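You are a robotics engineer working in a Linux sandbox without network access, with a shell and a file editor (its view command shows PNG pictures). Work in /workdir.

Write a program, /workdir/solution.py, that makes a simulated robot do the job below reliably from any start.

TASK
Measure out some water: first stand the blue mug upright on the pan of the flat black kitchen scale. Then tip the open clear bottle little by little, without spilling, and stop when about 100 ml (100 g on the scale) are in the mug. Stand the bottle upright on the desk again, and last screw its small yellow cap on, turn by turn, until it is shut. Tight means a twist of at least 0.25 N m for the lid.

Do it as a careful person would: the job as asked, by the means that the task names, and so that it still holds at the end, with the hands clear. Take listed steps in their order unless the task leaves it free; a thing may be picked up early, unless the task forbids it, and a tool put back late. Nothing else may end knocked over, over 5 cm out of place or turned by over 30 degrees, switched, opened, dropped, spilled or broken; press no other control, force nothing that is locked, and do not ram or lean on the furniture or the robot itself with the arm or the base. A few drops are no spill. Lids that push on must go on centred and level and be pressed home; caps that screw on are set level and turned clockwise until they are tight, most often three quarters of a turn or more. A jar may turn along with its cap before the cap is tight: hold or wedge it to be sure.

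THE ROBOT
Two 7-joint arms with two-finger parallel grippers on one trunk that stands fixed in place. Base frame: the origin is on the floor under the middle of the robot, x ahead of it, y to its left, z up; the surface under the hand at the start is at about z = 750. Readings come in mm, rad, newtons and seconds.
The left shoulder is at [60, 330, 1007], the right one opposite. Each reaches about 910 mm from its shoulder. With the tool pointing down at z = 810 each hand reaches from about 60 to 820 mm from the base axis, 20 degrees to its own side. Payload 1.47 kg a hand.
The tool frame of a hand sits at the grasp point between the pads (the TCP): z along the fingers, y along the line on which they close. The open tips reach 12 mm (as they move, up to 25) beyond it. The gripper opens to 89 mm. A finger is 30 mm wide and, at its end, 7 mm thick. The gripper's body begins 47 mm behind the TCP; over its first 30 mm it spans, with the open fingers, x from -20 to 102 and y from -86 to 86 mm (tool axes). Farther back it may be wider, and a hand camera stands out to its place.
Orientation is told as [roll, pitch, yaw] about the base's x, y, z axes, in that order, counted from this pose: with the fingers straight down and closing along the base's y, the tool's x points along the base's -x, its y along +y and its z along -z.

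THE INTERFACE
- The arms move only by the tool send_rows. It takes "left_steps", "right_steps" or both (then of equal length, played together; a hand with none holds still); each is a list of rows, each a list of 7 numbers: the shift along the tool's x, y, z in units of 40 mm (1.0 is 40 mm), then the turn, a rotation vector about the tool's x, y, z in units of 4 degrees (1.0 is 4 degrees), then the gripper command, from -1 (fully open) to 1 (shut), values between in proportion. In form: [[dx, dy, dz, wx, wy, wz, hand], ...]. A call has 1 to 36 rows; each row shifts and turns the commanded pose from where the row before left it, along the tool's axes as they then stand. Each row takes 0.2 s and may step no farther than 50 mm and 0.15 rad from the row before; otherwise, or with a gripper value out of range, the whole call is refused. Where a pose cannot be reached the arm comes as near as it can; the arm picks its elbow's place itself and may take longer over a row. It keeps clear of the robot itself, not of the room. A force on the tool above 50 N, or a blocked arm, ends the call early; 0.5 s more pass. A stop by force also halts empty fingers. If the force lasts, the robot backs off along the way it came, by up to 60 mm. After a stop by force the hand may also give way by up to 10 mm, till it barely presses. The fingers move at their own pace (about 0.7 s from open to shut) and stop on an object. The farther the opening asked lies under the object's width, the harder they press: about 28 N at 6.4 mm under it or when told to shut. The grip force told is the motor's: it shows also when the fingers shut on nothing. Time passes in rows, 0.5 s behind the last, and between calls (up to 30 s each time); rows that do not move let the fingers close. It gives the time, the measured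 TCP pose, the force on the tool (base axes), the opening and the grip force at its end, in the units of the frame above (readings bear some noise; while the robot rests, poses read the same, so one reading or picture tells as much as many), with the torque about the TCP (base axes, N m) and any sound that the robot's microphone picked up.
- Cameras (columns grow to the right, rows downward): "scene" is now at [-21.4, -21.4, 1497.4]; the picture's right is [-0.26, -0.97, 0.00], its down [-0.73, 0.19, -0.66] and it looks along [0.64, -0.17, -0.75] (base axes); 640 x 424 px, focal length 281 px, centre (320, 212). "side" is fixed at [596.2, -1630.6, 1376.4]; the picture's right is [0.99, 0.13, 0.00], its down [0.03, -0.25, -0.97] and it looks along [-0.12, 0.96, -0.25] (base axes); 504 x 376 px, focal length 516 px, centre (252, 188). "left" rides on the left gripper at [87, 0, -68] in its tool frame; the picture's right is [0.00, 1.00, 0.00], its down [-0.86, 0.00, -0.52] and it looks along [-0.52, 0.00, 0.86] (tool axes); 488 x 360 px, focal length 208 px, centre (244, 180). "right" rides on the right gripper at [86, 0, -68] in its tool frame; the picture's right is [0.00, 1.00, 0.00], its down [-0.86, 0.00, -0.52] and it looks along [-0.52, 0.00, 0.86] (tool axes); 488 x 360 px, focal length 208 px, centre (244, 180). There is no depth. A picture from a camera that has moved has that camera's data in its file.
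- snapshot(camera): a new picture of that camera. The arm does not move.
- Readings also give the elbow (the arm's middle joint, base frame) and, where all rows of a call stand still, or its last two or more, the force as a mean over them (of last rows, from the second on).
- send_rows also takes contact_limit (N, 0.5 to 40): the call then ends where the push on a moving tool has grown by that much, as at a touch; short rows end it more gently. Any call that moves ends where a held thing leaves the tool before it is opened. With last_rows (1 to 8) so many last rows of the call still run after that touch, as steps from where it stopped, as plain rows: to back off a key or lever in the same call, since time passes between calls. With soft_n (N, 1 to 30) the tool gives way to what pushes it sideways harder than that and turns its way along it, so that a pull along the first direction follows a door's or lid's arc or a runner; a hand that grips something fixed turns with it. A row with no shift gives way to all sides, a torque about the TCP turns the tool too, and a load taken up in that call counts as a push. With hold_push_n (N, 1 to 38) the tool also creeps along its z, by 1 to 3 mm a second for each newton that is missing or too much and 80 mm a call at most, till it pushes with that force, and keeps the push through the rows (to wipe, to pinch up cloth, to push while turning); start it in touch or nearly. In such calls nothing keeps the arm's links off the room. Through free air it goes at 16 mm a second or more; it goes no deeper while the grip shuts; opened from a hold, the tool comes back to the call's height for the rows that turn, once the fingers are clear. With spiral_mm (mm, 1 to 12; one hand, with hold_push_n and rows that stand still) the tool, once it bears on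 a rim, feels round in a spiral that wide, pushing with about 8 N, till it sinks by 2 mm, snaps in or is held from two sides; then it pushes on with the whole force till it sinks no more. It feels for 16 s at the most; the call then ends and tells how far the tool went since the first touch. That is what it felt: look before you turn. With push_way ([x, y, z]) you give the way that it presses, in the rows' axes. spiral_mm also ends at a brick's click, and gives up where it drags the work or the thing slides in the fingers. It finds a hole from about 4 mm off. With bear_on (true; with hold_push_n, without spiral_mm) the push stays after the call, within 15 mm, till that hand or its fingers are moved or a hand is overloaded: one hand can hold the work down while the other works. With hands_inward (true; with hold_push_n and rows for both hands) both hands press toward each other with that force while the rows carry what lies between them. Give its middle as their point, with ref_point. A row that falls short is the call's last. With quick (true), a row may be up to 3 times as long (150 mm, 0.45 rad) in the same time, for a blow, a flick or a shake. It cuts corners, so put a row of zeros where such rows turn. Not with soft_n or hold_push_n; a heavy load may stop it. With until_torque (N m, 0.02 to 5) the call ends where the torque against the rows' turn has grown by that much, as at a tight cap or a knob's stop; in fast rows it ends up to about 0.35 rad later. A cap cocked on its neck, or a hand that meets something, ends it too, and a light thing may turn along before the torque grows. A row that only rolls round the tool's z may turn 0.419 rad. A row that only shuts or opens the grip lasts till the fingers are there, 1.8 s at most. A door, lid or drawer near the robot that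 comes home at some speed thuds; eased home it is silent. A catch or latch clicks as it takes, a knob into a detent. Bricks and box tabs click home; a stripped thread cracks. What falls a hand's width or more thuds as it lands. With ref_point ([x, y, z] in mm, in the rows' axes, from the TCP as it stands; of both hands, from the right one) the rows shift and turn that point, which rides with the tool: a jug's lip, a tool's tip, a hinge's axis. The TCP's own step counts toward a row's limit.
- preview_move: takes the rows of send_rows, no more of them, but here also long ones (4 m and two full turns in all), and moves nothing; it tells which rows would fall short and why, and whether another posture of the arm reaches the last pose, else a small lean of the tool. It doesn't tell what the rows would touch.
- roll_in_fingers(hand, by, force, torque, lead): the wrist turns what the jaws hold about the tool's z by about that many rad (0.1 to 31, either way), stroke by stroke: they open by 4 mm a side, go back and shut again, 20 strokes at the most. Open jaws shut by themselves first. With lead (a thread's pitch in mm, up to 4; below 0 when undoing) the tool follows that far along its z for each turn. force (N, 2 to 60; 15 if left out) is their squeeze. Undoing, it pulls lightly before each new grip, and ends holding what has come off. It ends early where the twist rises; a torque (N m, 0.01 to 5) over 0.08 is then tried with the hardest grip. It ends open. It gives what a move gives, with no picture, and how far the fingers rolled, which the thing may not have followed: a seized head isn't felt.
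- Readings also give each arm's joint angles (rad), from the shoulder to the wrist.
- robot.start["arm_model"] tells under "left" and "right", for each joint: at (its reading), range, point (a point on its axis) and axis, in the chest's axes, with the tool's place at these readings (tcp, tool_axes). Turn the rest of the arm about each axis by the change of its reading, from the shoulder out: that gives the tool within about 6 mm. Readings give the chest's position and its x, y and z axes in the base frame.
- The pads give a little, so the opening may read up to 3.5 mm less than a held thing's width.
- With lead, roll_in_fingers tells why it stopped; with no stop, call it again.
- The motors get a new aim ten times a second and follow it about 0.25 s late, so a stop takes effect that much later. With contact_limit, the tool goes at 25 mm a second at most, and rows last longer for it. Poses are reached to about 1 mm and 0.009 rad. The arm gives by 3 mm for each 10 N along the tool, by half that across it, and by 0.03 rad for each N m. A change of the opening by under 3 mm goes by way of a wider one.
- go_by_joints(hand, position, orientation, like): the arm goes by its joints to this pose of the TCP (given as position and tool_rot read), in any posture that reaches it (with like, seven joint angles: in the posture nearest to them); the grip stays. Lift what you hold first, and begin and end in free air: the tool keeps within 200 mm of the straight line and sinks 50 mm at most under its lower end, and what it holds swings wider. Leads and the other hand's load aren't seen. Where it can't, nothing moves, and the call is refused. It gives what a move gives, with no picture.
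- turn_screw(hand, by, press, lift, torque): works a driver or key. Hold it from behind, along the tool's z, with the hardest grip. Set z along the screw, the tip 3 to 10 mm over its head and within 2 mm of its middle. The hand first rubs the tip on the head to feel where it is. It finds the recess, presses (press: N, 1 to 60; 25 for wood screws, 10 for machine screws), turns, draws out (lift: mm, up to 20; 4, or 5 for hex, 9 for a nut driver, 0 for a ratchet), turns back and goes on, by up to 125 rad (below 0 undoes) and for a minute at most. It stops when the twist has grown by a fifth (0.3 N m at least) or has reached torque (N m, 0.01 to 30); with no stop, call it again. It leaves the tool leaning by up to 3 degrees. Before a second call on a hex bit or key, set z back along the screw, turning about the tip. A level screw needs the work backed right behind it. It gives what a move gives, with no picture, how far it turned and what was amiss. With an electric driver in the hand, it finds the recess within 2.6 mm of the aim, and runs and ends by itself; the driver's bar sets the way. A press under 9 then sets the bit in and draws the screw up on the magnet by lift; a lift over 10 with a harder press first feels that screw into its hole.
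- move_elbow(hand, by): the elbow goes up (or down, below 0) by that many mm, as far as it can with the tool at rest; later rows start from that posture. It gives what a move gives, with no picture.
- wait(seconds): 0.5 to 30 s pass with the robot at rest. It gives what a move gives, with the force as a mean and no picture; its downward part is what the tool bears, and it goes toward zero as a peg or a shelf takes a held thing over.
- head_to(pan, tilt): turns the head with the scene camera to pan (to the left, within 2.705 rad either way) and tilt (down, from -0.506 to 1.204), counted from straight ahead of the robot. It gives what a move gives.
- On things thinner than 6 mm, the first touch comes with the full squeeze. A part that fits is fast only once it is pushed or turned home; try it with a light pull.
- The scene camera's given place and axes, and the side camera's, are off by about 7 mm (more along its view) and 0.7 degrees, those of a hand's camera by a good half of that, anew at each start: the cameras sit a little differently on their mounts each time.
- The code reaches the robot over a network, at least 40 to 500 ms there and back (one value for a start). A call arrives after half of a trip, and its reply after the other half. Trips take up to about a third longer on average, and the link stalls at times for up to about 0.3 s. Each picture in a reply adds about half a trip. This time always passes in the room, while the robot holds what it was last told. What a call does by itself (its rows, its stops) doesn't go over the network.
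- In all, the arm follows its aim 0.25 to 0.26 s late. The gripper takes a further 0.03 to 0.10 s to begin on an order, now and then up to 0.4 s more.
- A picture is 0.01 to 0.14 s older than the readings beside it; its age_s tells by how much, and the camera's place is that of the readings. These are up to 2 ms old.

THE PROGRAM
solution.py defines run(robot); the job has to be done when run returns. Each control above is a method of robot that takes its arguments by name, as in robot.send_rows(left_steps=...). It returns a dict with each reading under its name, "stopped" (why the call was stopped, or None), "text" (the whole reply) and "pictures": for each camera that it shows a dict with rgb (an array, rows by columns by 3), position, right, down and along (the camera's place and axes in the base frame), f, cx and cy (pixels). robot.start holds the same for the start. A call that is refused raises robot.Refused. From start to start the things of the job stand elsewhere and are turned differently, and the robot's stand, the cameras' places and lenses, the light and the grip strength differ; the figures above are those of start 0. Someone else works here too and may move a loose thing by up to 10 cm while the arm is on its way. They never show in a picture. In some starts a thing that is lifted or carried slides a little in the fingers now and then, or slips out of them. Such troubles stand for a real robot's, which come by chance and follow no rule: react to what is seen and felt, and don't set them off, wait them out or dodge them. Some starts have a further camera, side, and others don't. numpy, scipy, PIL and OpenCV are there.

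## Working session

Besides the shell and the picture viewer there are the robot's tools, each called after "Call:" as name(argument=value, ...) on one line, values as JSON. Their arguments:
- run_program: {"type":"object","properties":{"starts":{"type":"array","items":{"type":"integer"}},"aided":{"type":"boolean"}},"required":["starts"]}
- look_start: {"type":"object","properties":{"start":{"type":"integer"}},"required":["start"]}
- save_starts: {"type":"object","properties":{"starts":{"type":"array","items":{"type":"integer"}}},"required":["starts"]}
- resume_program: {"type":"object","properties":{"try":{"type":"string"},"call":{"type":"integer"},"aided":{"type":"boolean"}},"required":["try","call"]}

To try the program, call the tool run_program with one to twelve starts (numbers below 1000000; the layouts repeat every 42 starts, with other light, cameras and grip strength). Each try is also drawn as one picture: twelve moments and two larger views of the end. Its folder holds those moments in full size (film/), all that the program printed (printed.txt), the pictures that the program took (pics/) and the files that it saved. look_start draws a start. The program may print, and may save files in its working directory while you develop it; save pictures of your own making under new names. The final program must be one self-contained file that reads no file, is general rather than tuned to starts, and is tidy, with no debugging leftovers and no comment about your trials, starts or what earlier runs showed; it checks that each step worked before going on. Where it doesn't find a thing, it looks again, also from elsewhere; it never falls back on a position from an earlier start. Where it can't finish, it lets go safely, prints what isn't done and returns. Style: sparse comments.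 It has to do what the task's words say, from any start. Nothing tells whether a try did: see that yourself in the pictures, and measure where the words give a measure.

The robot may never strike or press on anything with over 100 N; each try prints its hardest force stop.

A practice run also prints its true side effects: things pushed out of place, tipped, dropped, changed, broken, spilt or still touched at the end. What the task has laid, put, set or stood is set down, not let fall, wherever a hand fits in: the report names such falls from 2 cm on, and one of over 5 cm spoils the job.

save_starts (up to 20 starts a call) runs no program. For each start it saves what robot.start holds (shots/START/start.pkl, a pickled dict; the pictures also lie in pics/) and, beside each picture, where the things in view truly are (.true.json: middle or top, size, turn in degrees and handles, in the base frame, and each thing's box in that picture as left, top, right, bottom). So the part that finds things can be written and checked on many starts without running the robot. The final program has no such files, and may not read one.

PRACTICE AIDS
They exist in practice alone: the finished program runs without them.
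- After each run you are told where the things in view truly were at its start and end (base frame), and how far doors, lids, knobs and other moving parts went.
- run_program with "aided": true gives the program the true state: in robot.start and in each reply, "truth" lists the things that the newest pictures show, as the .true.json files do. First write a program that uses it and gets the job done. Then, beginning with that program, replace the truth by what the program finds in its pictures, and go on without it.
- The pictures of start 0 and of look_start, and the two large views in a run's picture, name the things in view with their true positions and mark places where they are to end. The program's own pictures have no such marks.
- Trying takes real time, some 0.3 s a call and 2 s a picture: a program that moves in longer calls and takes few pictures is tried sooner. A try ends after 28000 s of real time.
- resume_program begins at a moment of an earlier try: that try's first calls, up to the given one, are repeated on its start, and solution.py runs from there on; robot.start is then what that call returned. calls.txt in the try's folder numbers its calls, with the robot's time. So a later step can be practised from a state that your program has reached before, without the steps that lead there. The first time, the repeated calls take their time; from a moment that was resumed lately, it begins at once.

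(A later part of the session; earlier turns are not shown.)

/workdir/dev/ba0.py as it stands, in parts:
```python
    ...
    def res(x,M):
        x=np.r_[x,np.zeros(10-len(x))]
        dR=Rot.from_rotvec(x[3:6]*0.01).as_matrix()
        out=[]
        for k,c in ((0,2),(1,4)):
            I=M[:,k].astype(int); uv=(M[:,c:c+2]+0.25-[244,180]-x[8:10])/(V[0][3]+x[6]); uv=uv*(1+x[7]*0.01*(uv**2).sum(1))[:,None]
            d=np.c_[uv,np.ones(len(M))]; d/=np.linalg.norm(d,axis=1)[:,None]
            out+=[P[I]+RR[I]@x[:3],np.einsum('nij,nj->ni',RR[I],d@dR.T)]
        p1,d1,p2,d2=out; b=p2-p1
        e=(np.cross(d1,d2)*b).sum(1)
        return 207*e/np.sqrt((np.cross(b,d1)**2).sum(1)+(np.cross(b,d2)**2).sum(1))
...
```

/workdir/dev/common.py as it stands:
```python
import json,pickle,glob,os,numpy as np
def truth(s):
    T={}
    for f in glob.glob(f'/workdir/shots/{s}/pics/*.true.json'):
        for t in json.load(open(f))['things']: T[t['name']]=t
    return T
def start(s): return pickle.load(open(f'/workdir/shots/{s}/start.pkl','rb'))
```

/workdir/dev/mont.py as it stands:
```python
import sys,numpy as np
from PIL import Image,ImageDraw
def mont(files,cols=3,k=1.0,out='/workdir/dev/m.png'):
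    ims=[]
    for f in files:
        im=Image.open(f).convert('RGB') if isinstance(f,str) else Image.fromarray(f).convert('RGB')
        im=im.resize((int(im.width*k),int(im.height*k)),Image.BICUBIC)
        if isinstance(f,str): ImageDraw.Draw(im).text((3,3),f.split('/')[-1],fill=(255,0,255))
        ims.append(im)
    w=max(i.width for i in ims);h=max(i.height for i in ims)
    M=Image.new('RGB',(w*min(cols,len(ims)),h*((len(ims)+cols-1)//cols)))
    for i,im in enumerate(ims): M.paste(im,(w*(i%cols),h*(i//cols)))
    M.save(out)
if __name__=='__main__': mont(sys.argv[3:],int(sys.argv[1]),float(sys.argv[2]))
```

View /workdir/dev/m.png

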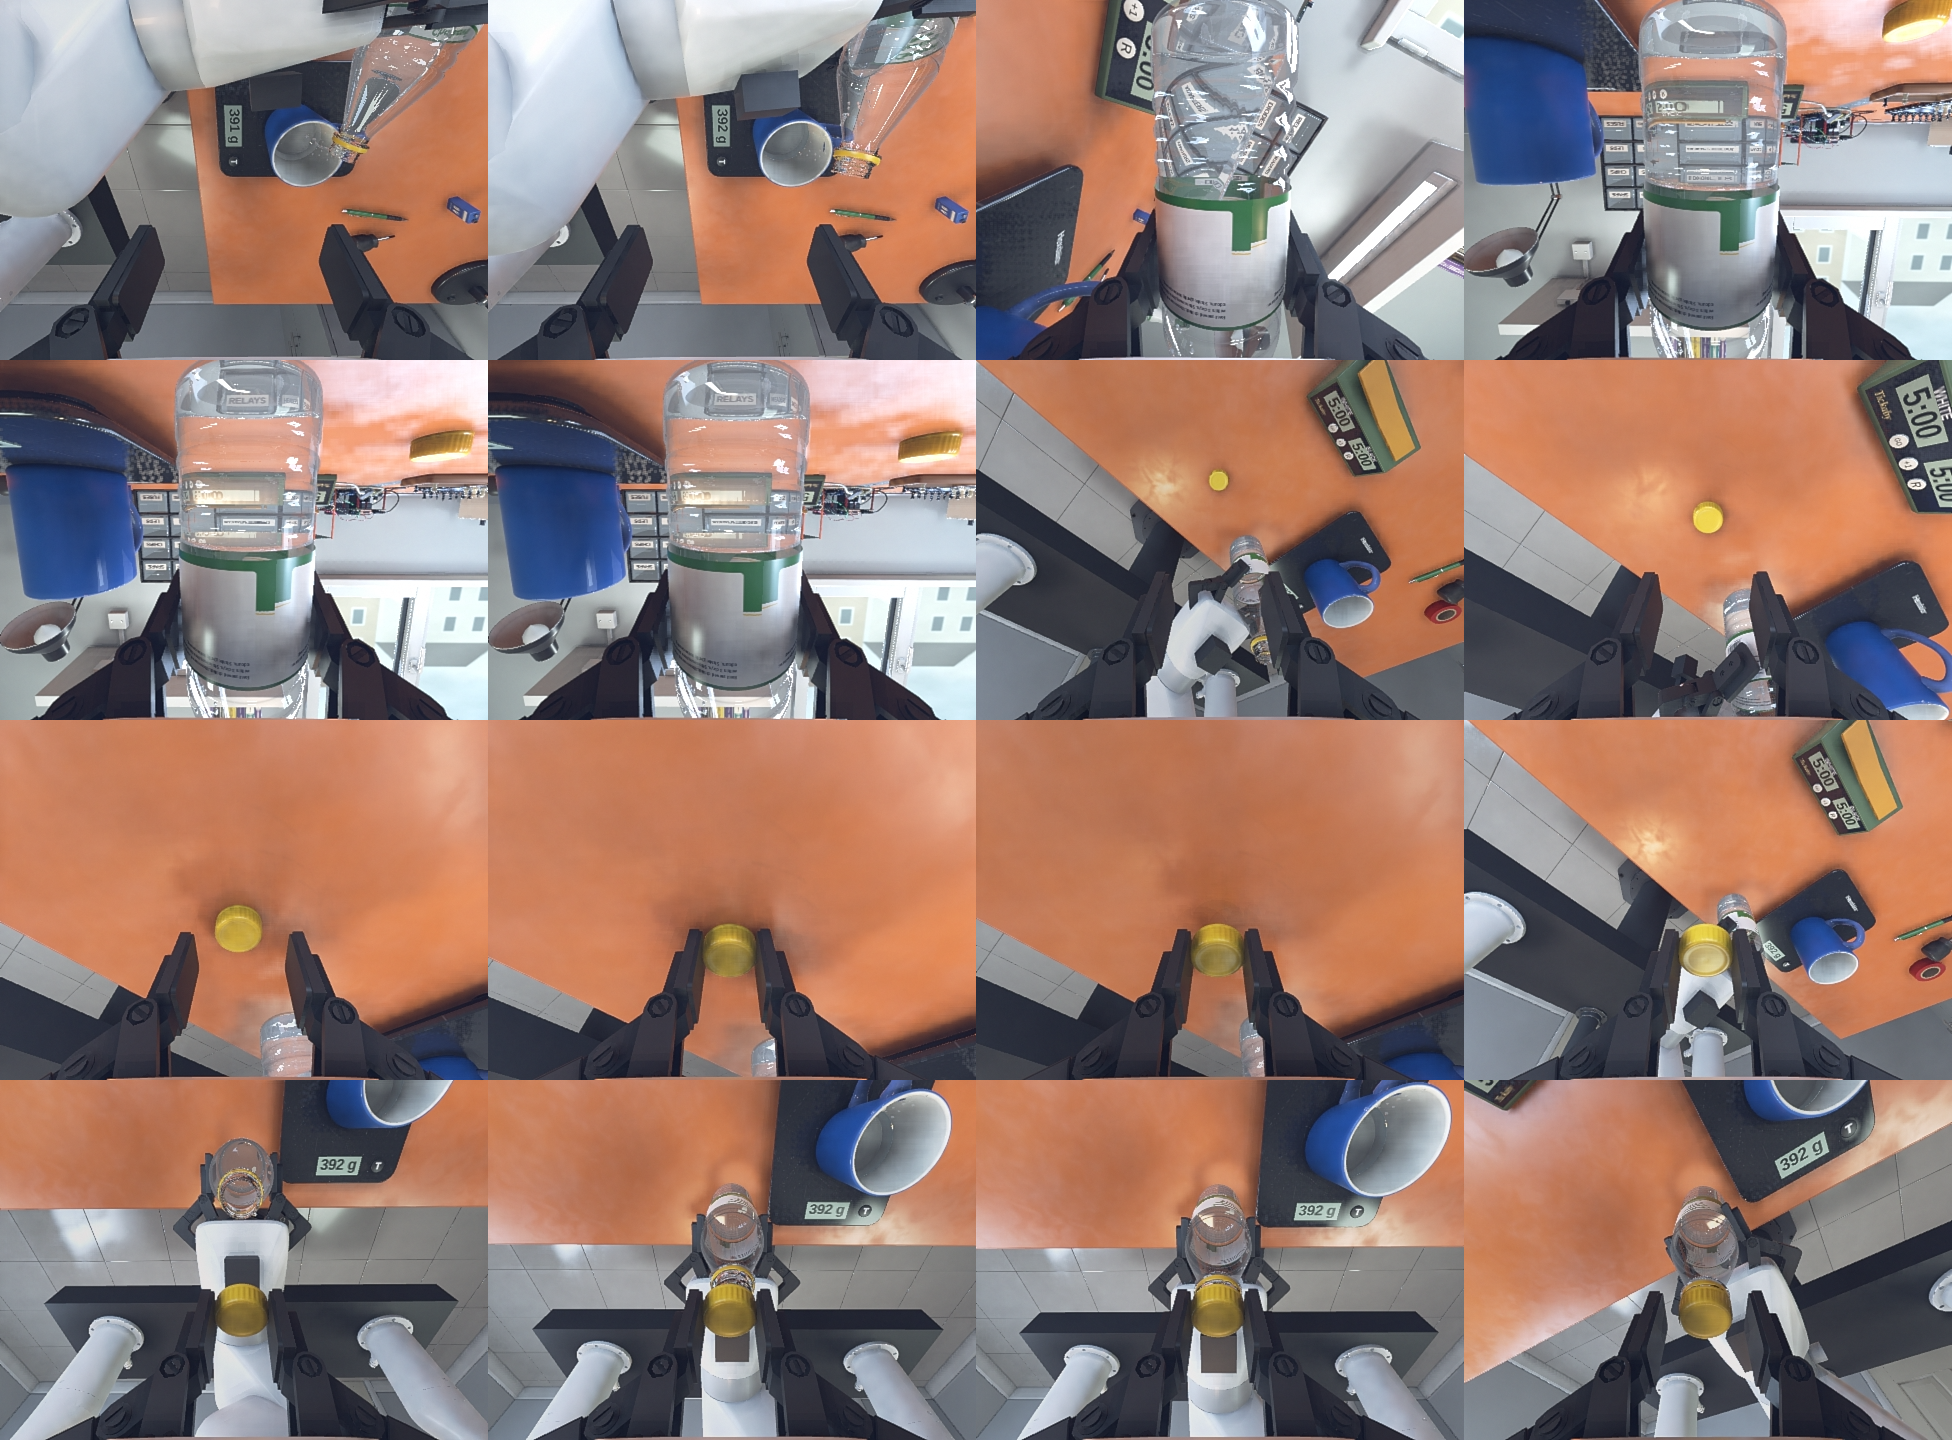

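View /workdir/dev/m2.png

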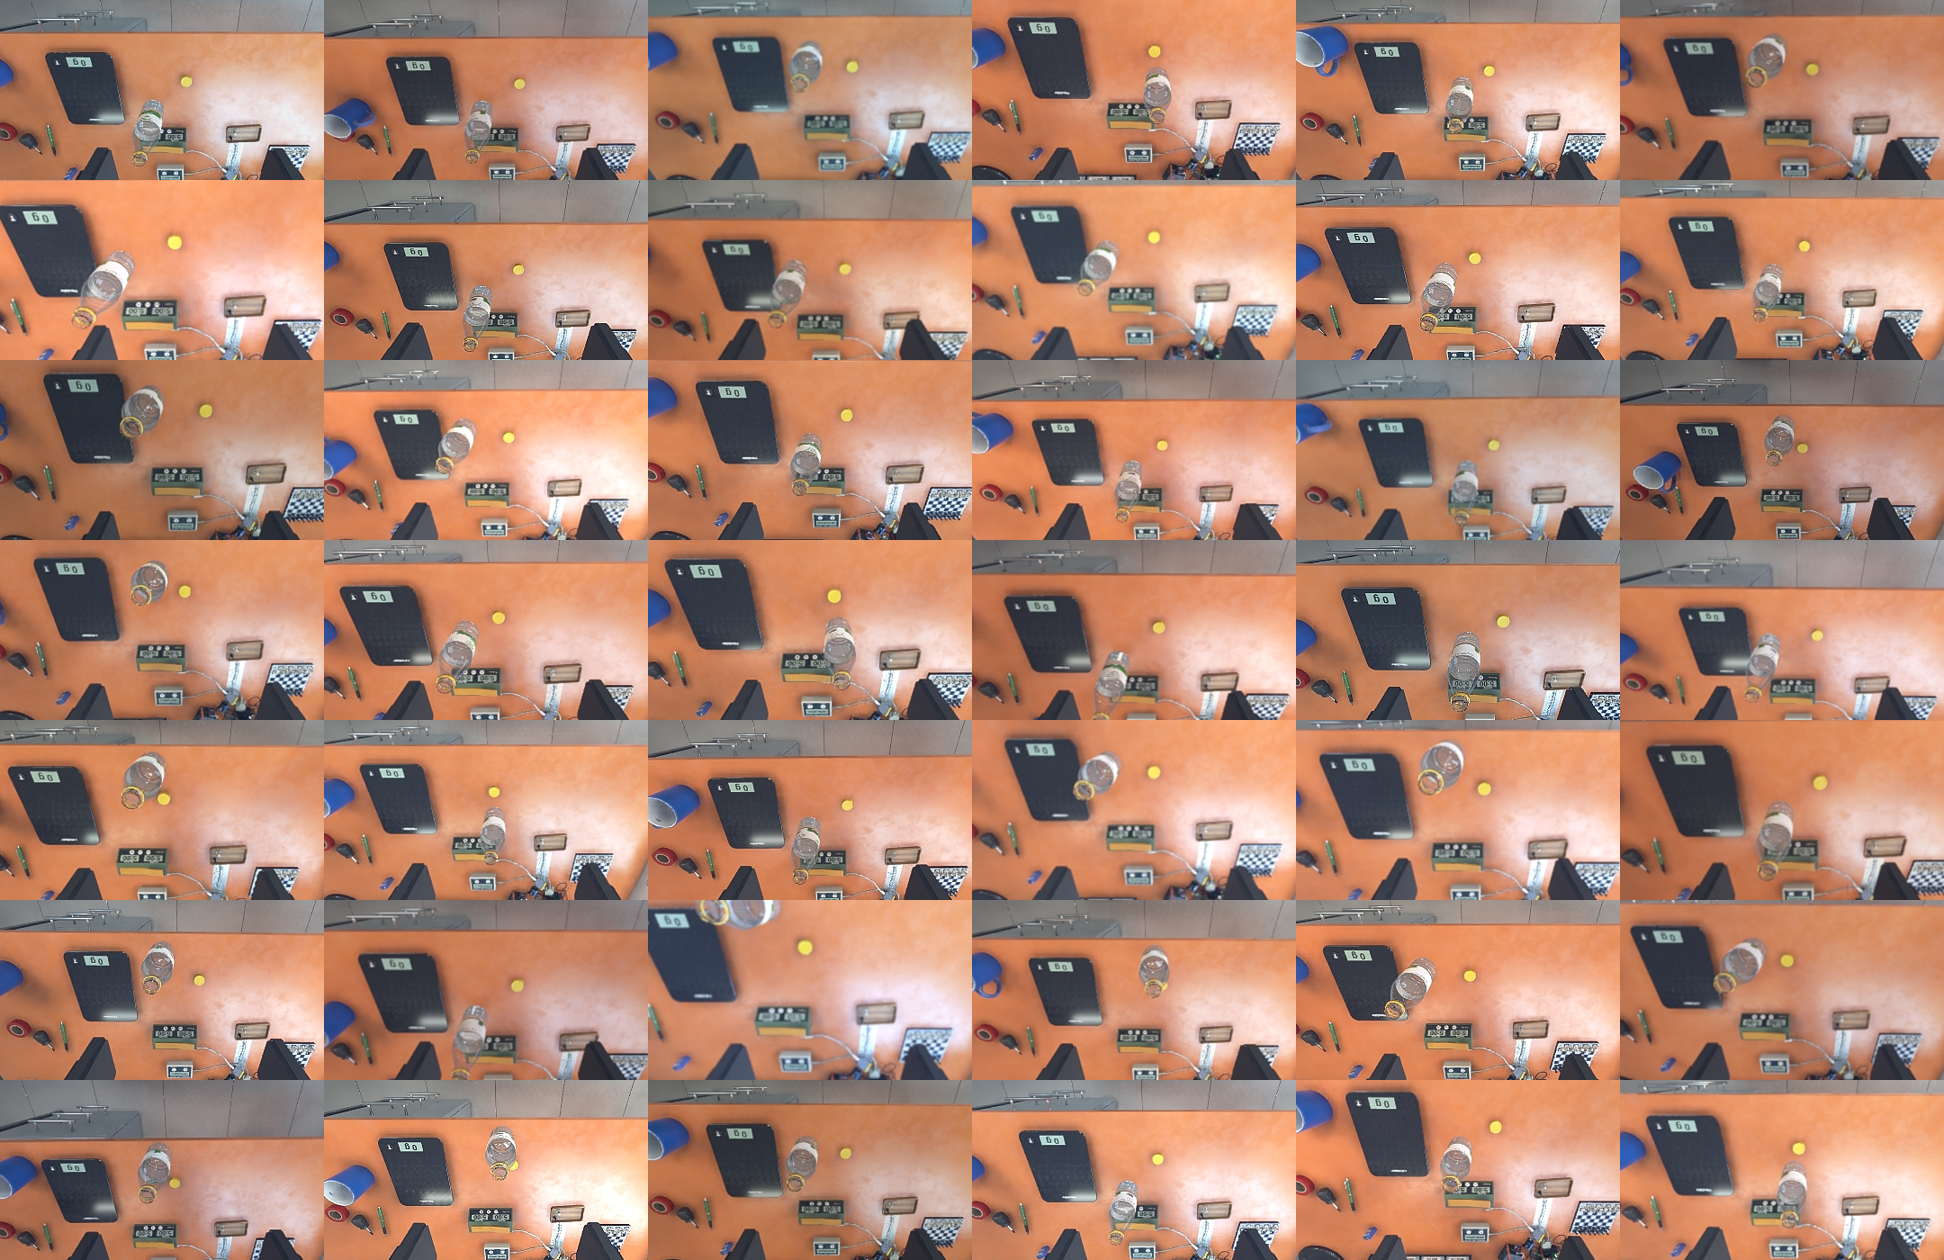

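```bash
cd /workdir/dev; grep -v '^$' ../runs/012_start3/printed.txt | tail -22 | cut -c1-220; echo; grep -v '^$' ../runs/012_start2/printed.txt | tail -42 | head -14 | cut -c1-220; python - <<'E'
import pickle
from mont import mont
ims=[]
for s in (2,3):
    log=pickle.load(open(f'../runs/012_start{s}/log.pkl','rb'))
    for e in log[-6:]: print(e[0],e[1],e[3]['mug']['centre'],e[3]['mug']['yaw'],e[3]['mug']['tilt'],e[3]['water bottle']['centre'],e[3]['water bottle']['tilt'],e[4]['right_position'],e[4]['right_tool_rot'])
    ims+=[e[2]['rgb'][:360,:488] for e in log[-5:]]
mont(ims,5,0.8)
E
```

```text
 l 133.4 [354.8, -118.9, 1089.1] F [0.5, 0.8, 0.4] o 88.9 0.1 q [ 0.59  0.24  0.48  1.42 -0.12  1.51  2.64] left hand out of reach, approached as far as the arm can: row 13 (row 13: the arm would meet the other arm; shor
PROBLEM 89.11038098897335 clock: 133.4
left_position: [354.8, -118.9, 1089.1]
left_tool_rot: [0.003, 0.003, -1.571]
left_ft_force: [0.5, 0.8, 0.4]
left_torque: [0.04, -0.02, 0.01]
left_opening: 88.9
left_gripper_force: 0.1
left_joint angles: [0.586, 0.239, 0.483, 1.422, -0.115, 1.508, 2.637]
left_elbow: [144.1, 244.8, 1281.7]
left hand out of reach, approached as far as the arm can: row 13 (row 13: the arm would meet the other arm; short by 31.0 mm and 0.0 rad)
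right_position: [469.1, -16.5, 894.7]
right_tool_rot: [1.309, -0.562, -1.309]
right_ft_force: [-0.7, 0.0, -3.1]
right_torque: [-0.1, -0.01, 0.02]
right_opening: 60.9
right_gripper_force: 27.6
right_joint angles: [0.312, 0.185, 0.63, 2.534, -2.208, 1.134, 0.55]
right_elbow: [140.0, -272.1, 1285.5]
left joints allow a turn about the tool's z of: [3.84, -0.349]
chest position: [-0.2, 0.0, 1007.0]
chest axes: [[1.0, 0.0, 0.0], [0.0, 1.0, 0.0], [0.0, 0.0, 1.0]]

   TRUE water bottle [517.0, 34.0, 885.0] 95.0 65 in tool [-6. -0. -4.]
 r 137.5 [519.5, 44.2, 873.0] F [-0.1, -0.3, -2.4] o 60.1 27.3 q [ 0.38  0.49  0.55  2.31 -2.42  1.3   0.82]
   TRUE water bottle [517.0, 39.0, 875.0] 98.0 72 in tool [-5.  0. -4.]
 r 139.7 [519.9, 46.1, 877.5] F [0.2, -0.2, -3.6] o 60.1 27.7 q [ 0.38  0.5   0.55  2.31 -2.45  1.34  0.94]
   TRUE water bottle [518.0, 41.0, 879.0] 106.0 78 in tool [-5.  0. -3.]
 r 141.4 [519.0, 48.2, 881.3] F [-0.5, 0.0, -2.7] o 60.1 27.7 q [ 0.38  0.51  0.56  2.31 -2.46  1.37  0.98]
   TRUE water bottle [517.0, 43.0, 882.0] 114.0 81 in tool [-5. -0. -3.]
 r 143.2 [521.4, 49.3, 883.4] F [-0.5, 0.7, -3.8] o 60.1 27.8 q [ 0.38  0.51  0.56  2.31 -2.47  1.37  1.02]
   TRUE water bottle [519.0, 43.0, 884.0] 119.0 83 in tool [-6. -0. -4.]
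 r 146.3 [520.7, 48.9, 883.8] F [-0.02, -0.07, -2.66] o 60.1 27.6 q [ 0.38  0.51  0.56  2.31 -2.48  1.38  1.03]
 r 149.3 [521.4, 49.8, 884.9] F [0.12, -0.19, -2.71] o 60.1 27.0 q [ 0.38  0.52  0.56  2.31 -2.48  1.4   1.05]
 r 152.4 [521.0, 48.7, 887.2] F [-0.05, 0.02, -2.51] o 60.1 27.5 q [ 0.38  0.51  0.56  2.32 -2.49  1.41  1.07]
   TRUE water bottle [519.0, 43.0, 888.0] 137.0 86 in tool [-5.  0. -3.]
 r 155.5 [520.4, 49.8, 888.5] F [0.03, 0.16, -2.42] o 60.1 27.6 q [ 0.38  0.51  0.56  2.31 -2.48  1.4   1.08]
left pour [501.0, -74.0, 815.0] -72.0 0 [518.0, 44.0, 893.0] 89 [520.6, 49.2, 893.1] [1.56, -0.016, -1.356]
left pour [501.0, -74.0, 815.0] -72.0 0 [518.0, 34.0, 887.0] 65 [520.8, 39.1, 884.2] [1.403, -0.398, -1.321]
right bheld [501.0, -74.0, 815.0] -72.0 0 [518.0, 34.0, 887.0] 65 [520.8, 39.1, 884.2] [1.403, -0.398, -1.321]
left problem [501.0, -74.0, 815.0] -72.0 0 [518.0, 34.0, 887.0] 65 [520.5, 39.4, 884.0] [1.403, -0.396, -1.319]
right problem [501.0, -74.0, 815.0] -72.0 0 [518.0, 34.0, 887.0] 65 [520.5, 39.4, 884.0] [1.403, -0.396, -1.319]
scene problem [501.0, -74.0, 815.0] -72.0 0 [518.0, 34.0, 887.0] 65 [520.5, 39.4, 884.0] [1.403, -0.396, -1.319]
left watchheld [448.0, -119.0, 815.0] -60.0 0 [475.0, 158.0, 897.0] 1 [474.5, 158.2, 891.1] [0.0, -1.18, -0.002]
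right bheld [448.0, -119.0, 815.0] -60.0 0 [474.0, 13.0, 897.0] 0 [474.3, 12.1, 891.0] [0.005, -1.191, -0.209]
right bheld [450.0, -121.0, 815.0] -61.0 0 [468.0, -21.0, 898.0] 55 [469.1, -16.3, 894.2] [1.311, -0.562, -1.309]
left problem [450.0, -121.0, 815.0] -61.0 0 [468.0, -21.0, 898.0] 55 [469.1, -16.5, 894.7] [1.309, -0.562, -1.309]
right problem [450.0, -121.0, 815.0] -61.0 0 [468.0, -21.0, 898.0] 55 [469.1, -16.5, 894.7] [1.309, -0.562, -1.309]
scene problem [450.0, -121.0, 815.0] -61.0 0 [468.0, -21.0, 898.0] 55 [469.1, -16.5, 894.7] [1.309, -0.562, -1.309]
```

View /workdir/dev/m.png

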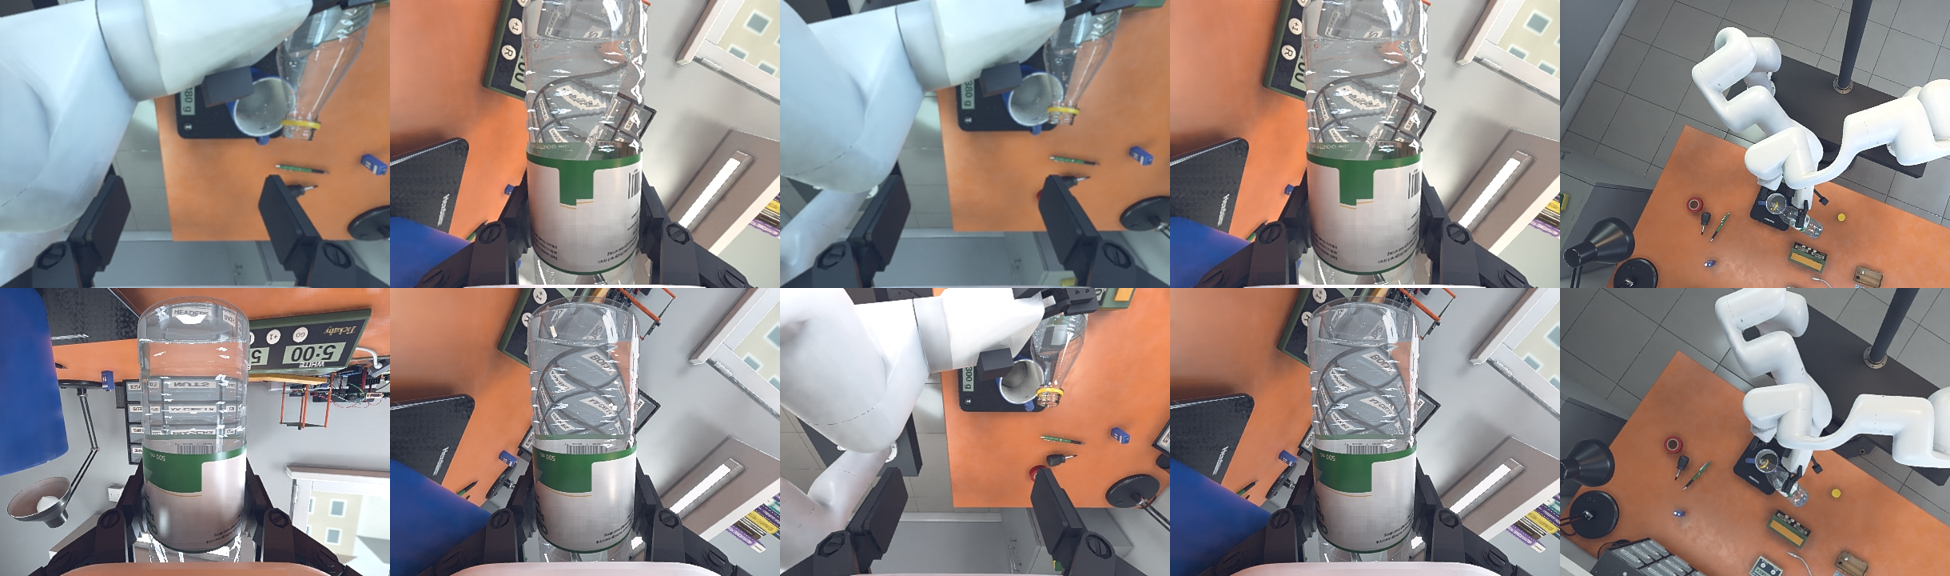

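```bash
cd /workdir; ls runs/012_start1 runs/012_start1/pics | head -24; cat runs/012_start1/pics/$(ls runs/012_start1/pics | grep json | sed -n 9p); echo; head -12 runs/012_start1/calls.txt | cut -c1-200; find / \( -iname "*.ttf" -o -iname "*.otf" \) 2>/dev/null | grep -v /proc | head -30; du -sh runs; df -h . | tail -1; grep -rn "preview" runs/*/printed.txt | head -3 | cut -c1-300
```

```text
runs/012_start1:
calls.txt
film
film.png
log.pkl
pics
printed.txt
solution.py

runs/012_start1/pics:
000_left.json
000_left.png
000_right.json
000_right.png
000_scene.json
000_scene.png
000_side.json
000_side.png
003_right.json
003_right.png
006_right.json
006_right.png
008_right.json
008_right.png
{"position": [588.9, -300.4, 1087.1], "right": [0.9945, -0.1041, 0.0001], "down": [-0.0891, -0.8498, 0.5196], "along": [-0.054, -0.5168, -0.8544], "f": 207.6, "cx": 244.0, "cy": 180.0, "age_s": 0.079}
1 2.2 s send_rows
2 4.8 s send_rows
3 4.9 s snapshot
4 9.3 s send_rows
5 9.4 s snapshot
6 13.0 s send_rows
7 13.2 s snapshot
8 17.0 s send_rows
9 17.1 s snapshot
10 23.4 s send_rows
11 23.6 s snapshot
12 25.0 s send_rows
389M	runs
/dev/vda        252G  2.0G   80G   3% /
```

```bash
cd /workdir/dev; cat > vis.py <<'E'
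"""Weigh 100 g of water from the bottle into the mug, then stand the bottle and cap it.

Lengths are in mm and angles in degrees, in the base frame unless told otherwise.
"""
import itertools
from collections import namedtuple

import cv2
import numpy as np
from scipy.optimize import least_squares
from scipy.spatial.transform import Rotation

DESK = 750
PAN = DESK + 18
MUG_RADIUS, MUG_HEIGHT = 39, 95
BOTTLE_HEIGHT, COLLAR_HEIGHT = 213, 200
CAP_RADIUS, CAP_HEIGHT = 16, 13


def unit(angle):
    return np.array([np.cos(np.radians(angle)), np.sin(np.radians(angle))])


def azimuth(v):
    return np.degrees(np.arctan2(v[1], v[0]))


def apart(a, b):
    return float(np.linalg.norm(np.subtract(a[:2], b[:2])))


# ---------------------------------------------------------------- seeing

class View:
    """A hand camera's picture; mount is the correction (shift, turn) of its given place."""

    def __init__(self, picture, mount=np.zeros(6)):
        axes = np.array([picture[k] for k in ('right', 'down', 'along')]).T
        self.rgb = np.asarray(picture['rgb'], np.float32)
        self.eye = np.asarray(picture['position']) + axes @ mount[:3]
        self.axes = axes @ Rotation.from_rotvec(mount[3:], degrees=True).as_matrix()
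        self.f = picture['f']
        self.centre = np.array([picture['cx'], picture['cy']]) - 0.5

    def pixels(self, points):
        q = (points - self.eye) @ self.axes
        uv = q[..., :2] / np.maximum(q[..., 2:], 1) * self.f + self.centre
        return np.where(q[..., 2:] > 1, uv, -9).astype(np.float32)

    def on_plane(self, pixel, point, normal=(0, 0, 1)):
        ray = self.axes @ np.r_[(pixel - self.centre) / self.f, 1]
        return self.eye + ray * np.dot(point - self.eye, normal) / np.dot(ray, normal)

    def sample(self, image, points):
        return cv2.remap(image, self.pixels(points), None, cv2.INTER_LINEAR)

    def shows(self, points):
        """Which points lie in the picture and clear of the fingers."""
        uv = self.pixels(points) / self.rgb.shape[1::-1]
        u, v = abs(uv[..., 0] - 0.5), uv[..., 1]
        return (u < 0.49) & (v > 0.01) & (v < np.where(u < 0.3, 0.59, 0.75))


def grid(centre, z, half, step=1.0):
    s = np.arange(-half, half + step / 2, step)
    x, y = np.meshgrid(centre[0] + s, centre[1] + s)
    return np.dstack([x, y, np.full_like(x, z)])


def band(inner, outer, half, step=1.0):
    r = np.linalg.norm(grid((0, 0), 0, half, step), axis=2)
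    k = np.clip((outer - r) / step + 0.5, 0, 1) - np.clip((inner - r) / step + 0.5, 0, 1)
    return (k / k.sum()).astype(np.float32)


def peak(score, points):
    i, j = np.unravel_index(np.argmax(score), score.shape)
    near = np.s_[max(i - 2, 0):i + 3, max(j - 2, 0):j + 3]
    weight = np.maximum(score[near] - np.median(score[near]), 0) + 1e-9
    return float(score[i, j]), np.tensordot(weight, points[near], 2) / weight.sum()


def yellowness(rgb):
    r, g, b = np.moveaxis(rgb, -1, 0)
    return np.maximum(np.minimum(r, g) - b - 0.7 * abs(r - g), 0) / (r + 40)


def blueness(rgb):
    r, g, b = np.moveaxis(rgb, -1, 0)
    return np.clip((b - np.maximum(r, g) - 8) / (b + 30) * 4, 0, 1)


def calibrate(pictures):
    """The camera's mount error, from the rays to features that several pictures share."""
    sift = cv2.SIFT_create(900, contrastThreshold=0.015)
    features = []
    for picture in pictures:
        grey = cv2.cvtColor(np.asarray(picture['rgb'], np.uint8), cv2.COLOR_RGB2GRAY)
        v, u = np.indices(grey.shape) / np.reshape(grey.shape, (2, 1, 1))
        clear = (v < 0.6) | (v < 0.85) & (abs(u - 0.5) < 0.14) | (v < 0.75) & (abs(u - 0.5) > 0.33)
        features.append(sift.detectAndCompute(grey, clear.astype(np.uint8)))
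    pairs = []
    for (i, (ka, da)), (j, (kb, db)) in itertools.combinations(enumerate(features), 2):
        pairs += [(i, j, *ka[m.queryIdx].pt, *kb[m.trainIdx].pt)
                  for m, n in cv2.BFMatcher().knnMatch(da, db, k=2) if m.distance < 0.78 * n.distance]
    pairs = np.reshape(pairs, (-1, 6))
    views = [View(p) for p in pictures]
    eyes, axes = np.array([v.eye for v in views]), np.array([v.axes for v in views])

    def rays(mount, index, uv):
        index = index.astype(int)
        d = np.c_[(uv - 0.25 - views[0].centre) / views[0].f, np.ones(len(uv))]
        d = Rotation.from_rotvec(mount[3:], degrees=True).apply(d / np.linalg.norm(d, axis=1)[:, None])
        return eyes[index] + axes[index] @ mount[:3], np.einsum('nij,nj->ni', axes[index], d)

    def miss(mount, pairs):
        (a, da), (b, db) = rays(mount, pairs[:, 0], pairs[:, 2:4]), rays(mount, pairs[:, 1], pairs[:, 4:])
        na, nb = np.cross(b - a, da), np.cross(b - a, db)
        return views[0].f * (na * db).sum(1) / np.sqrt((na ** 2 + nb ** 2).sum(1))

    mount, spread = np.zeros(6), np.array([5, 5, 5, 0.5, 0.5, 0.5])
    for limit in (6, 2, 0.8):
        good = pairs[abs(miss(mount, pairs)) < limit]
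        mount = least_squares(lambda m: np.r_[miss(m, good), 0.1 * m / spread], mount,
                              loss='cauchy', f_scale=limit / 4, x_scale=spread).x
    calibrate.n=len(good),len(pairs)
    return mount if len(good) >= 80 else None


def collar_score(view, points, step):
    """How much each point looks like the middle of the yellow collar on the bottle's neck."""
    yellow = np.minimum(view.sample(yellowness(view.rgb), points), 0.3)
    ring = band(13.5, 16.5, 26, step)
    side = azimuth(np.moveaxis(grid((0, 0), 0, 26, step), 2, 0)) % 360 // 90
    quarters = [cv2.filter2D(yellow, -1, 4 * ring * (side == k)) for k in range(4)]
    around = cv2.filter2D(yellow, -1, (band(-1, 10, 26, step) + band(20, 25, 26, step)) / 2)
    return np.mean(np.sqrt(np.maximum(quarters, 0)), 0) ** 2 - around


def find_collar(views, near, reach):
    step = 2.0 if reach > 60 else 0.5
    points = grid(near, DESK + COLLAR_HEIGHT, reach + 26, step)
    seen = [v.shows(points) for v in views]
    score = sum(s * collar_score(v, points, step) for v, s in zip(views, seen))
    score, at = peak(score / np.maximum(sum(seen), len(views) / 2 + 0.5), points)
    find_collar.s=score
    return at[:2] if score > 0.03 else None


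def find_cap(view, near, reach, z=DESK + CAP_HEIGHT / 2):
    step = 2.0 if reach > 60 else 0.5
    points = grid(near, z, reach + 32, step)
    yellow = np.minimum(view.sample(yellowness(view.rgb), points), 0.3)
    score, at = peak(cv2.filter2D(yellow, -1, band(-1, 16, 32, step) - band(22, 30, 32, step)), points)
    find_cap.s=score
    if score < 0.17:
        return None
    points = grid(at, z, 26, 0.5)
    yellow = view.sample(yellowness(view.rgb), points)
    return points[yellow > 0.5 * np.median(yellow[32:-32, 32:-32])].mean(0)[:2]


def find_display(view, near, reach):
    """Middle of the scale's display, pale on black, and the way from there to the pan."""
    points = grid(near, PAN, reach + 50, 1.5)
    rgb = view.sample(view.rgb, points)
    pale = np.where(view.shows(points), rgb[..., 1] - 1.5 * np.maximum(rgb[..., 0] - rgb[..., 1], 0), 0)
    bright = np.where(view.shows(points), rgb.max(2), 120).astype(np.float32)
    offsets = grid((0, 0), 0, 45, 1.5)[..., :2]
    found = []
    for turn in range(-30, 31, 6):
        out = np.maximum(abs(offsets @ unit(turn)) - 12, abs(offsets @ unit(turn + 90)) - 30)
        inner, outer = [np.clip(2.5 - abs(out - d), 0, 1).astype(np.float32) for d in (-2.5, 3.5)]
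        score = cv2.filter2D(pale, -1, inner / inner.sum()) - cv2.filter2D(bright, -1, outer / outer.sum())
        found.append((*peak(score, points), turn))
    score, at, turn = max(found, key=lambda f: f[0])
    find_display.s=score
    return (at[:2], turn) if score > 30 else None
E
cat > t1.py <<'E'
import pickle,time,numpy as np
from vis import *
np.set_printoptions(suppress=True,precision=1,linewidth=200)
from common import truth
for s in (1,2,3,8,32,33):
    log=pickle.load(open(f'../runs/012_start{s}/log.pkl','rb'))
    T=truth(s); sc=np.array(log[-1][3]['kitchen scale']['centre'][:2]) if s!=8 else np.array(log[3][3]['kitchen scale']['centre'][:2]); cap=sc+[-30,270]; lcd=sc-[86,0]
    M={}
    for h in ('right','left'):
        P=[e[2] for e in log if e[0]==h and e[1]=='survey']
        if len(P)<4: continue
        t=time.time(); m=calibrate(P); print(s,h,len(P),m,calibrate.n,round(time.time()-t,1)); M[h]=m
        V=[View(p,m) for p in P]
        o=[]
        for v in V:
            c=find_cap(v,(480,100),350); o.append('-' if c is None else str(c-cap)+'%.2f'%find_cap.s)
        print('   cap',*o); o=[]
        for v in V:
            c=find_display(v,(450,-70),250); o.append('-%d'%find_display.s if c is None else str(c[0]-lcd)+'%d/%d'%(c[1],find_display.s))
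        print('   lcd',*o)
        b=find_collar(V,(480,100),300); print('   bottle',None if b is None else b-log[3][3]['water bottle']['centre'][:2],round(find_collar.s,3))
    pickle.dump(M,open(f'mount{s}.pkl','wb'))
    o=[]
    for e in log:
        if e[0]=='left' and e[1] in('ring','watch','neck'):
            t=np.array(e[3]['water bottle']['centre'][:2]); v=View(e[2],M['left']); b=find_collar([v],t+[30,30],130); 
            if b is not None: b=find_collar([v],b,10)
            o.append(e[1][0]+str(None if b is None else b-t)+'%.2f'%find_collar.s)
        if e[1]=='cap':
            t=np.array(e[3]['lid']['centre'][:2]);o.append('cap'+str(find_cap(View(e[2],M['left']),t,130)-t)+'%.2f'%find_cap.s)
    print('  ',*o)
E
python t1.py
```

```text
1 right 5 [-0.8  0.5  0.9 -0.2 -0.3 -0.3] (163, 322) 0.3
   cap [-0.9  0.7]0.19 [-0.4  1.9]0.28 [-0.9  1.8]0.29 [-1.1  2. ]0.29 [-1.1  2.4]0.28
   lcd [-0.9 -0.7]0/133 [-0.7 -0.5]0/131 [-0.9 -0.6]0/135 [230.7 173.1]0/34 [-0.8 -0.4]0/139
   bottle [-1.1 -0.9] 0.087
1 left 5 [ 0.6 -2.   0.8  0.2  0.2  0.3] (250, 386) 0.2
   cap [-1.3  0.4]0.26 [-0.9  0.1]0.27 [-0.9  0.1]0.27 [-0.8  0.5]0.28 [-1.3 -0.1]0.29
   lcd [-1.5  1.7]0/116 [-0.8  2. ]0/122 [-0.9  8.4]0/78 [-1.  -2.5]0/84 [-205.2  314.4]0/62
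   bottle [-2.3  2.4] 0.09
   r[-1.2  0.7]0.08 r[-1.2  0.3]0.09 wNone0.02 wNone0.02 wNone0.02 wNone0.02 w[-35.8 149.6]0.03 cap[-1.6 -0.4]0.28 cap[-1.7  0.6]0.29 cap[-1.2  1.6]0.29 n[-1.4  0.2]0.06
2 right 5 [0.2 2.8 2.3 0.6 0.2 0. ] (275, 477) 0.2
   cap - - [0.2 3.5]0.29 [-0.1  4.8]0.28 [1.  5.3]0.28
   lcd [0.4 1.4]0/150 [0.7 1. ]0/129 [0.  0.4]0/112 [166.5  -7.1]0/33 [0.1 1.2]0/144
   bottle [0.9 0. ] 0.057
2 left 5 [ 0.3  1.4  0.4 -0.3  0.   0.4] (382, 607) 0.3
   cap [0.1 2.2]0.29 [-0.3  2.2]0.29 [0.1 1.9]0.28 [-0.2  2.2]0.29 [0. 2.]0.30
   lcd [-0.5  0.5]0/96 [-0.7 -0.2]0/107 [0.  0.2]0/102 [-18.1 -48.2]0/46 [-157.7  264.2]0/47
   bottle [-0.2  1.1] 0.13
   r[ 0.  -0.3]0.14 r[0.3 2.1]0.15 w[0.3 5.4]0.13 w[0.4 5.8]0.11 w[1.2 5.5]0.13 w[0.5 5.7]0.10 wNone0.01
3 right 5 [-0.8 -2.6 -7.3 -0.3  0.3 -0.1] (219, 438) 0.2
   cap [-1.2  0.9]0.28 [-1.8  2.2]0.28 [-2.6  1. ]0.27 - [-2.3  3.8]0.28
   lcd [-0.2 -1.2]0/133 [-0.6 -1.2]0/128 [-1. -1.]0/114 [ -25.8 -249.4]0/34 [-112.   157.5]0/54
   bottle None 0.023
3 left 5 [ 3.2 -1.8 -0.9 -0.1  0.2 -0.5] (360, 575) 0.2
   cap [ 0.  -0.8]0.27 [-0.2 -0.5]0.28 [-1.2 -0.3]0.25 - [-0.8 -1.2]0.28
   lcd [ 0. -1.]0/123 [155.1 -68.3]6/31 [-0.2  3.5]0/81 [397.6 213.2]0/38 [-106.1  312.7]0/56
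   bottle [-0.9 -0.7] 0.074
   r[-36.2 -36.4]0.11 r[-0.8 -0.9]0.10 wNone0.02 wNone0.03 wNone0.03 wNone0.03 wNone0.02
8 right 5 [2.6 0.5 2.7 0.  0.1 0.2] (232, 416) 0.2
   cap [0.1 2. ]0.26 [-0.4  2.6]0.28 [-0.2  2.7]0.28 - [-0.2  4.6]0.24
   lcd [ 0.3 -0.5]0/124 [-0.2 -0.5]0/122 [ 0.2 -0.1]0/115 [232.7 174.8]0/33 [ 0.4 -0.6]0/138
   bottle [-0.2  0.4] 0.099
  
32 right 5 [ -2.6  -2.3 -10.5   0.3   0.2  -0.3] (151, 340) 0.2
   cap [-2.   0.8]0.27 - [-2.9 -0.4]0.25 [-2.2  1.2]0.27 [-2.3  2.7]0.26
   lcd [-0.3 -1.4]0/108 [-0.7 -1.7]0/102 [ 0.1 -1.1]0/42 -24 [-0.2 -1.4]0/109
   bottle [-2.3 -2.3] 0.034
  
33 right 5 [-2.1  0.9 -7.7  0.4  0.   0.1] (309, 591) 0.3
   cap [-1.1  1.9]0.21 [-1.2 -5.7]0.17 - [-1.8  4.2]0.28 [-1.7  3.6]0.27
   lcd [-0.8  0.8]0/94 [-0.5  0.5]0/122 [-0.4  0.1]0/72 -26 [-1.2  0.6]0/105
   bottle None 0.026
33 left 5 [-1.5  2.1  3.5  0.2  0.  -0.2] (316, 555) 0.2
   cap - [-0.9  2.5]0.28 [-1.9  1.9]0.28 [-1.8  2.2]0.29 [-1.4  1.4]0.28
   lcd [-1.8  1. ]0/115 [-1.3  0.7]0/113 [-1.7  0.9]0/105 -25 -26
   bottle [-0.8  1.3] 0.102
   r[-1.3  0.4]0.10 r[-0.6  1.9]0.11 wNone0.00 wNone0.00 wNone0.01 wNone0.01 wNone0.01 cap[-1.   1.3]0.29 cap[-1.5  0.6]0.29 cap[-1.6  0.4]0.27 n[-0.4  0.9]0.07
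```

```bash
cd /workdir/dev; cat > t2.py <<'E'
import pickle,time,numpy as np
from vis import *
from mont import mont
ims=[]
for s in (1,2,3,33):
    log=pickle.load(open(f'../runs/012_start{s}/log.pkl','rb')); M=pickle.load(open(f'mount{s}.pkl','rb'))
    E=[e for e in log if e[0]=='left' and e[1]=='survey'][1:]+[e for e in log if e[1]=='ring']+[e for e in log if e[1]=='watch'][::4]+[e for e in log if e[1]=='approach'][:1]
    a=[];b=[]
    for e in E:
        t=np.array(e[3]['water bottle']['centre'][:2]); v=View(e[2],M[e[0]]); g=grid(t,950,50,0.5)
        a.append(v.sample(v.rgb,g).astype(np.uint8)); b.append(np.clip(v.sample(yellowness(v.rgb),g)*700,0,255).astype(np.uint8))
    ims+=a+b
mont(ims,9,1.0)
E
python t2.py
```

```text
(no output)
```

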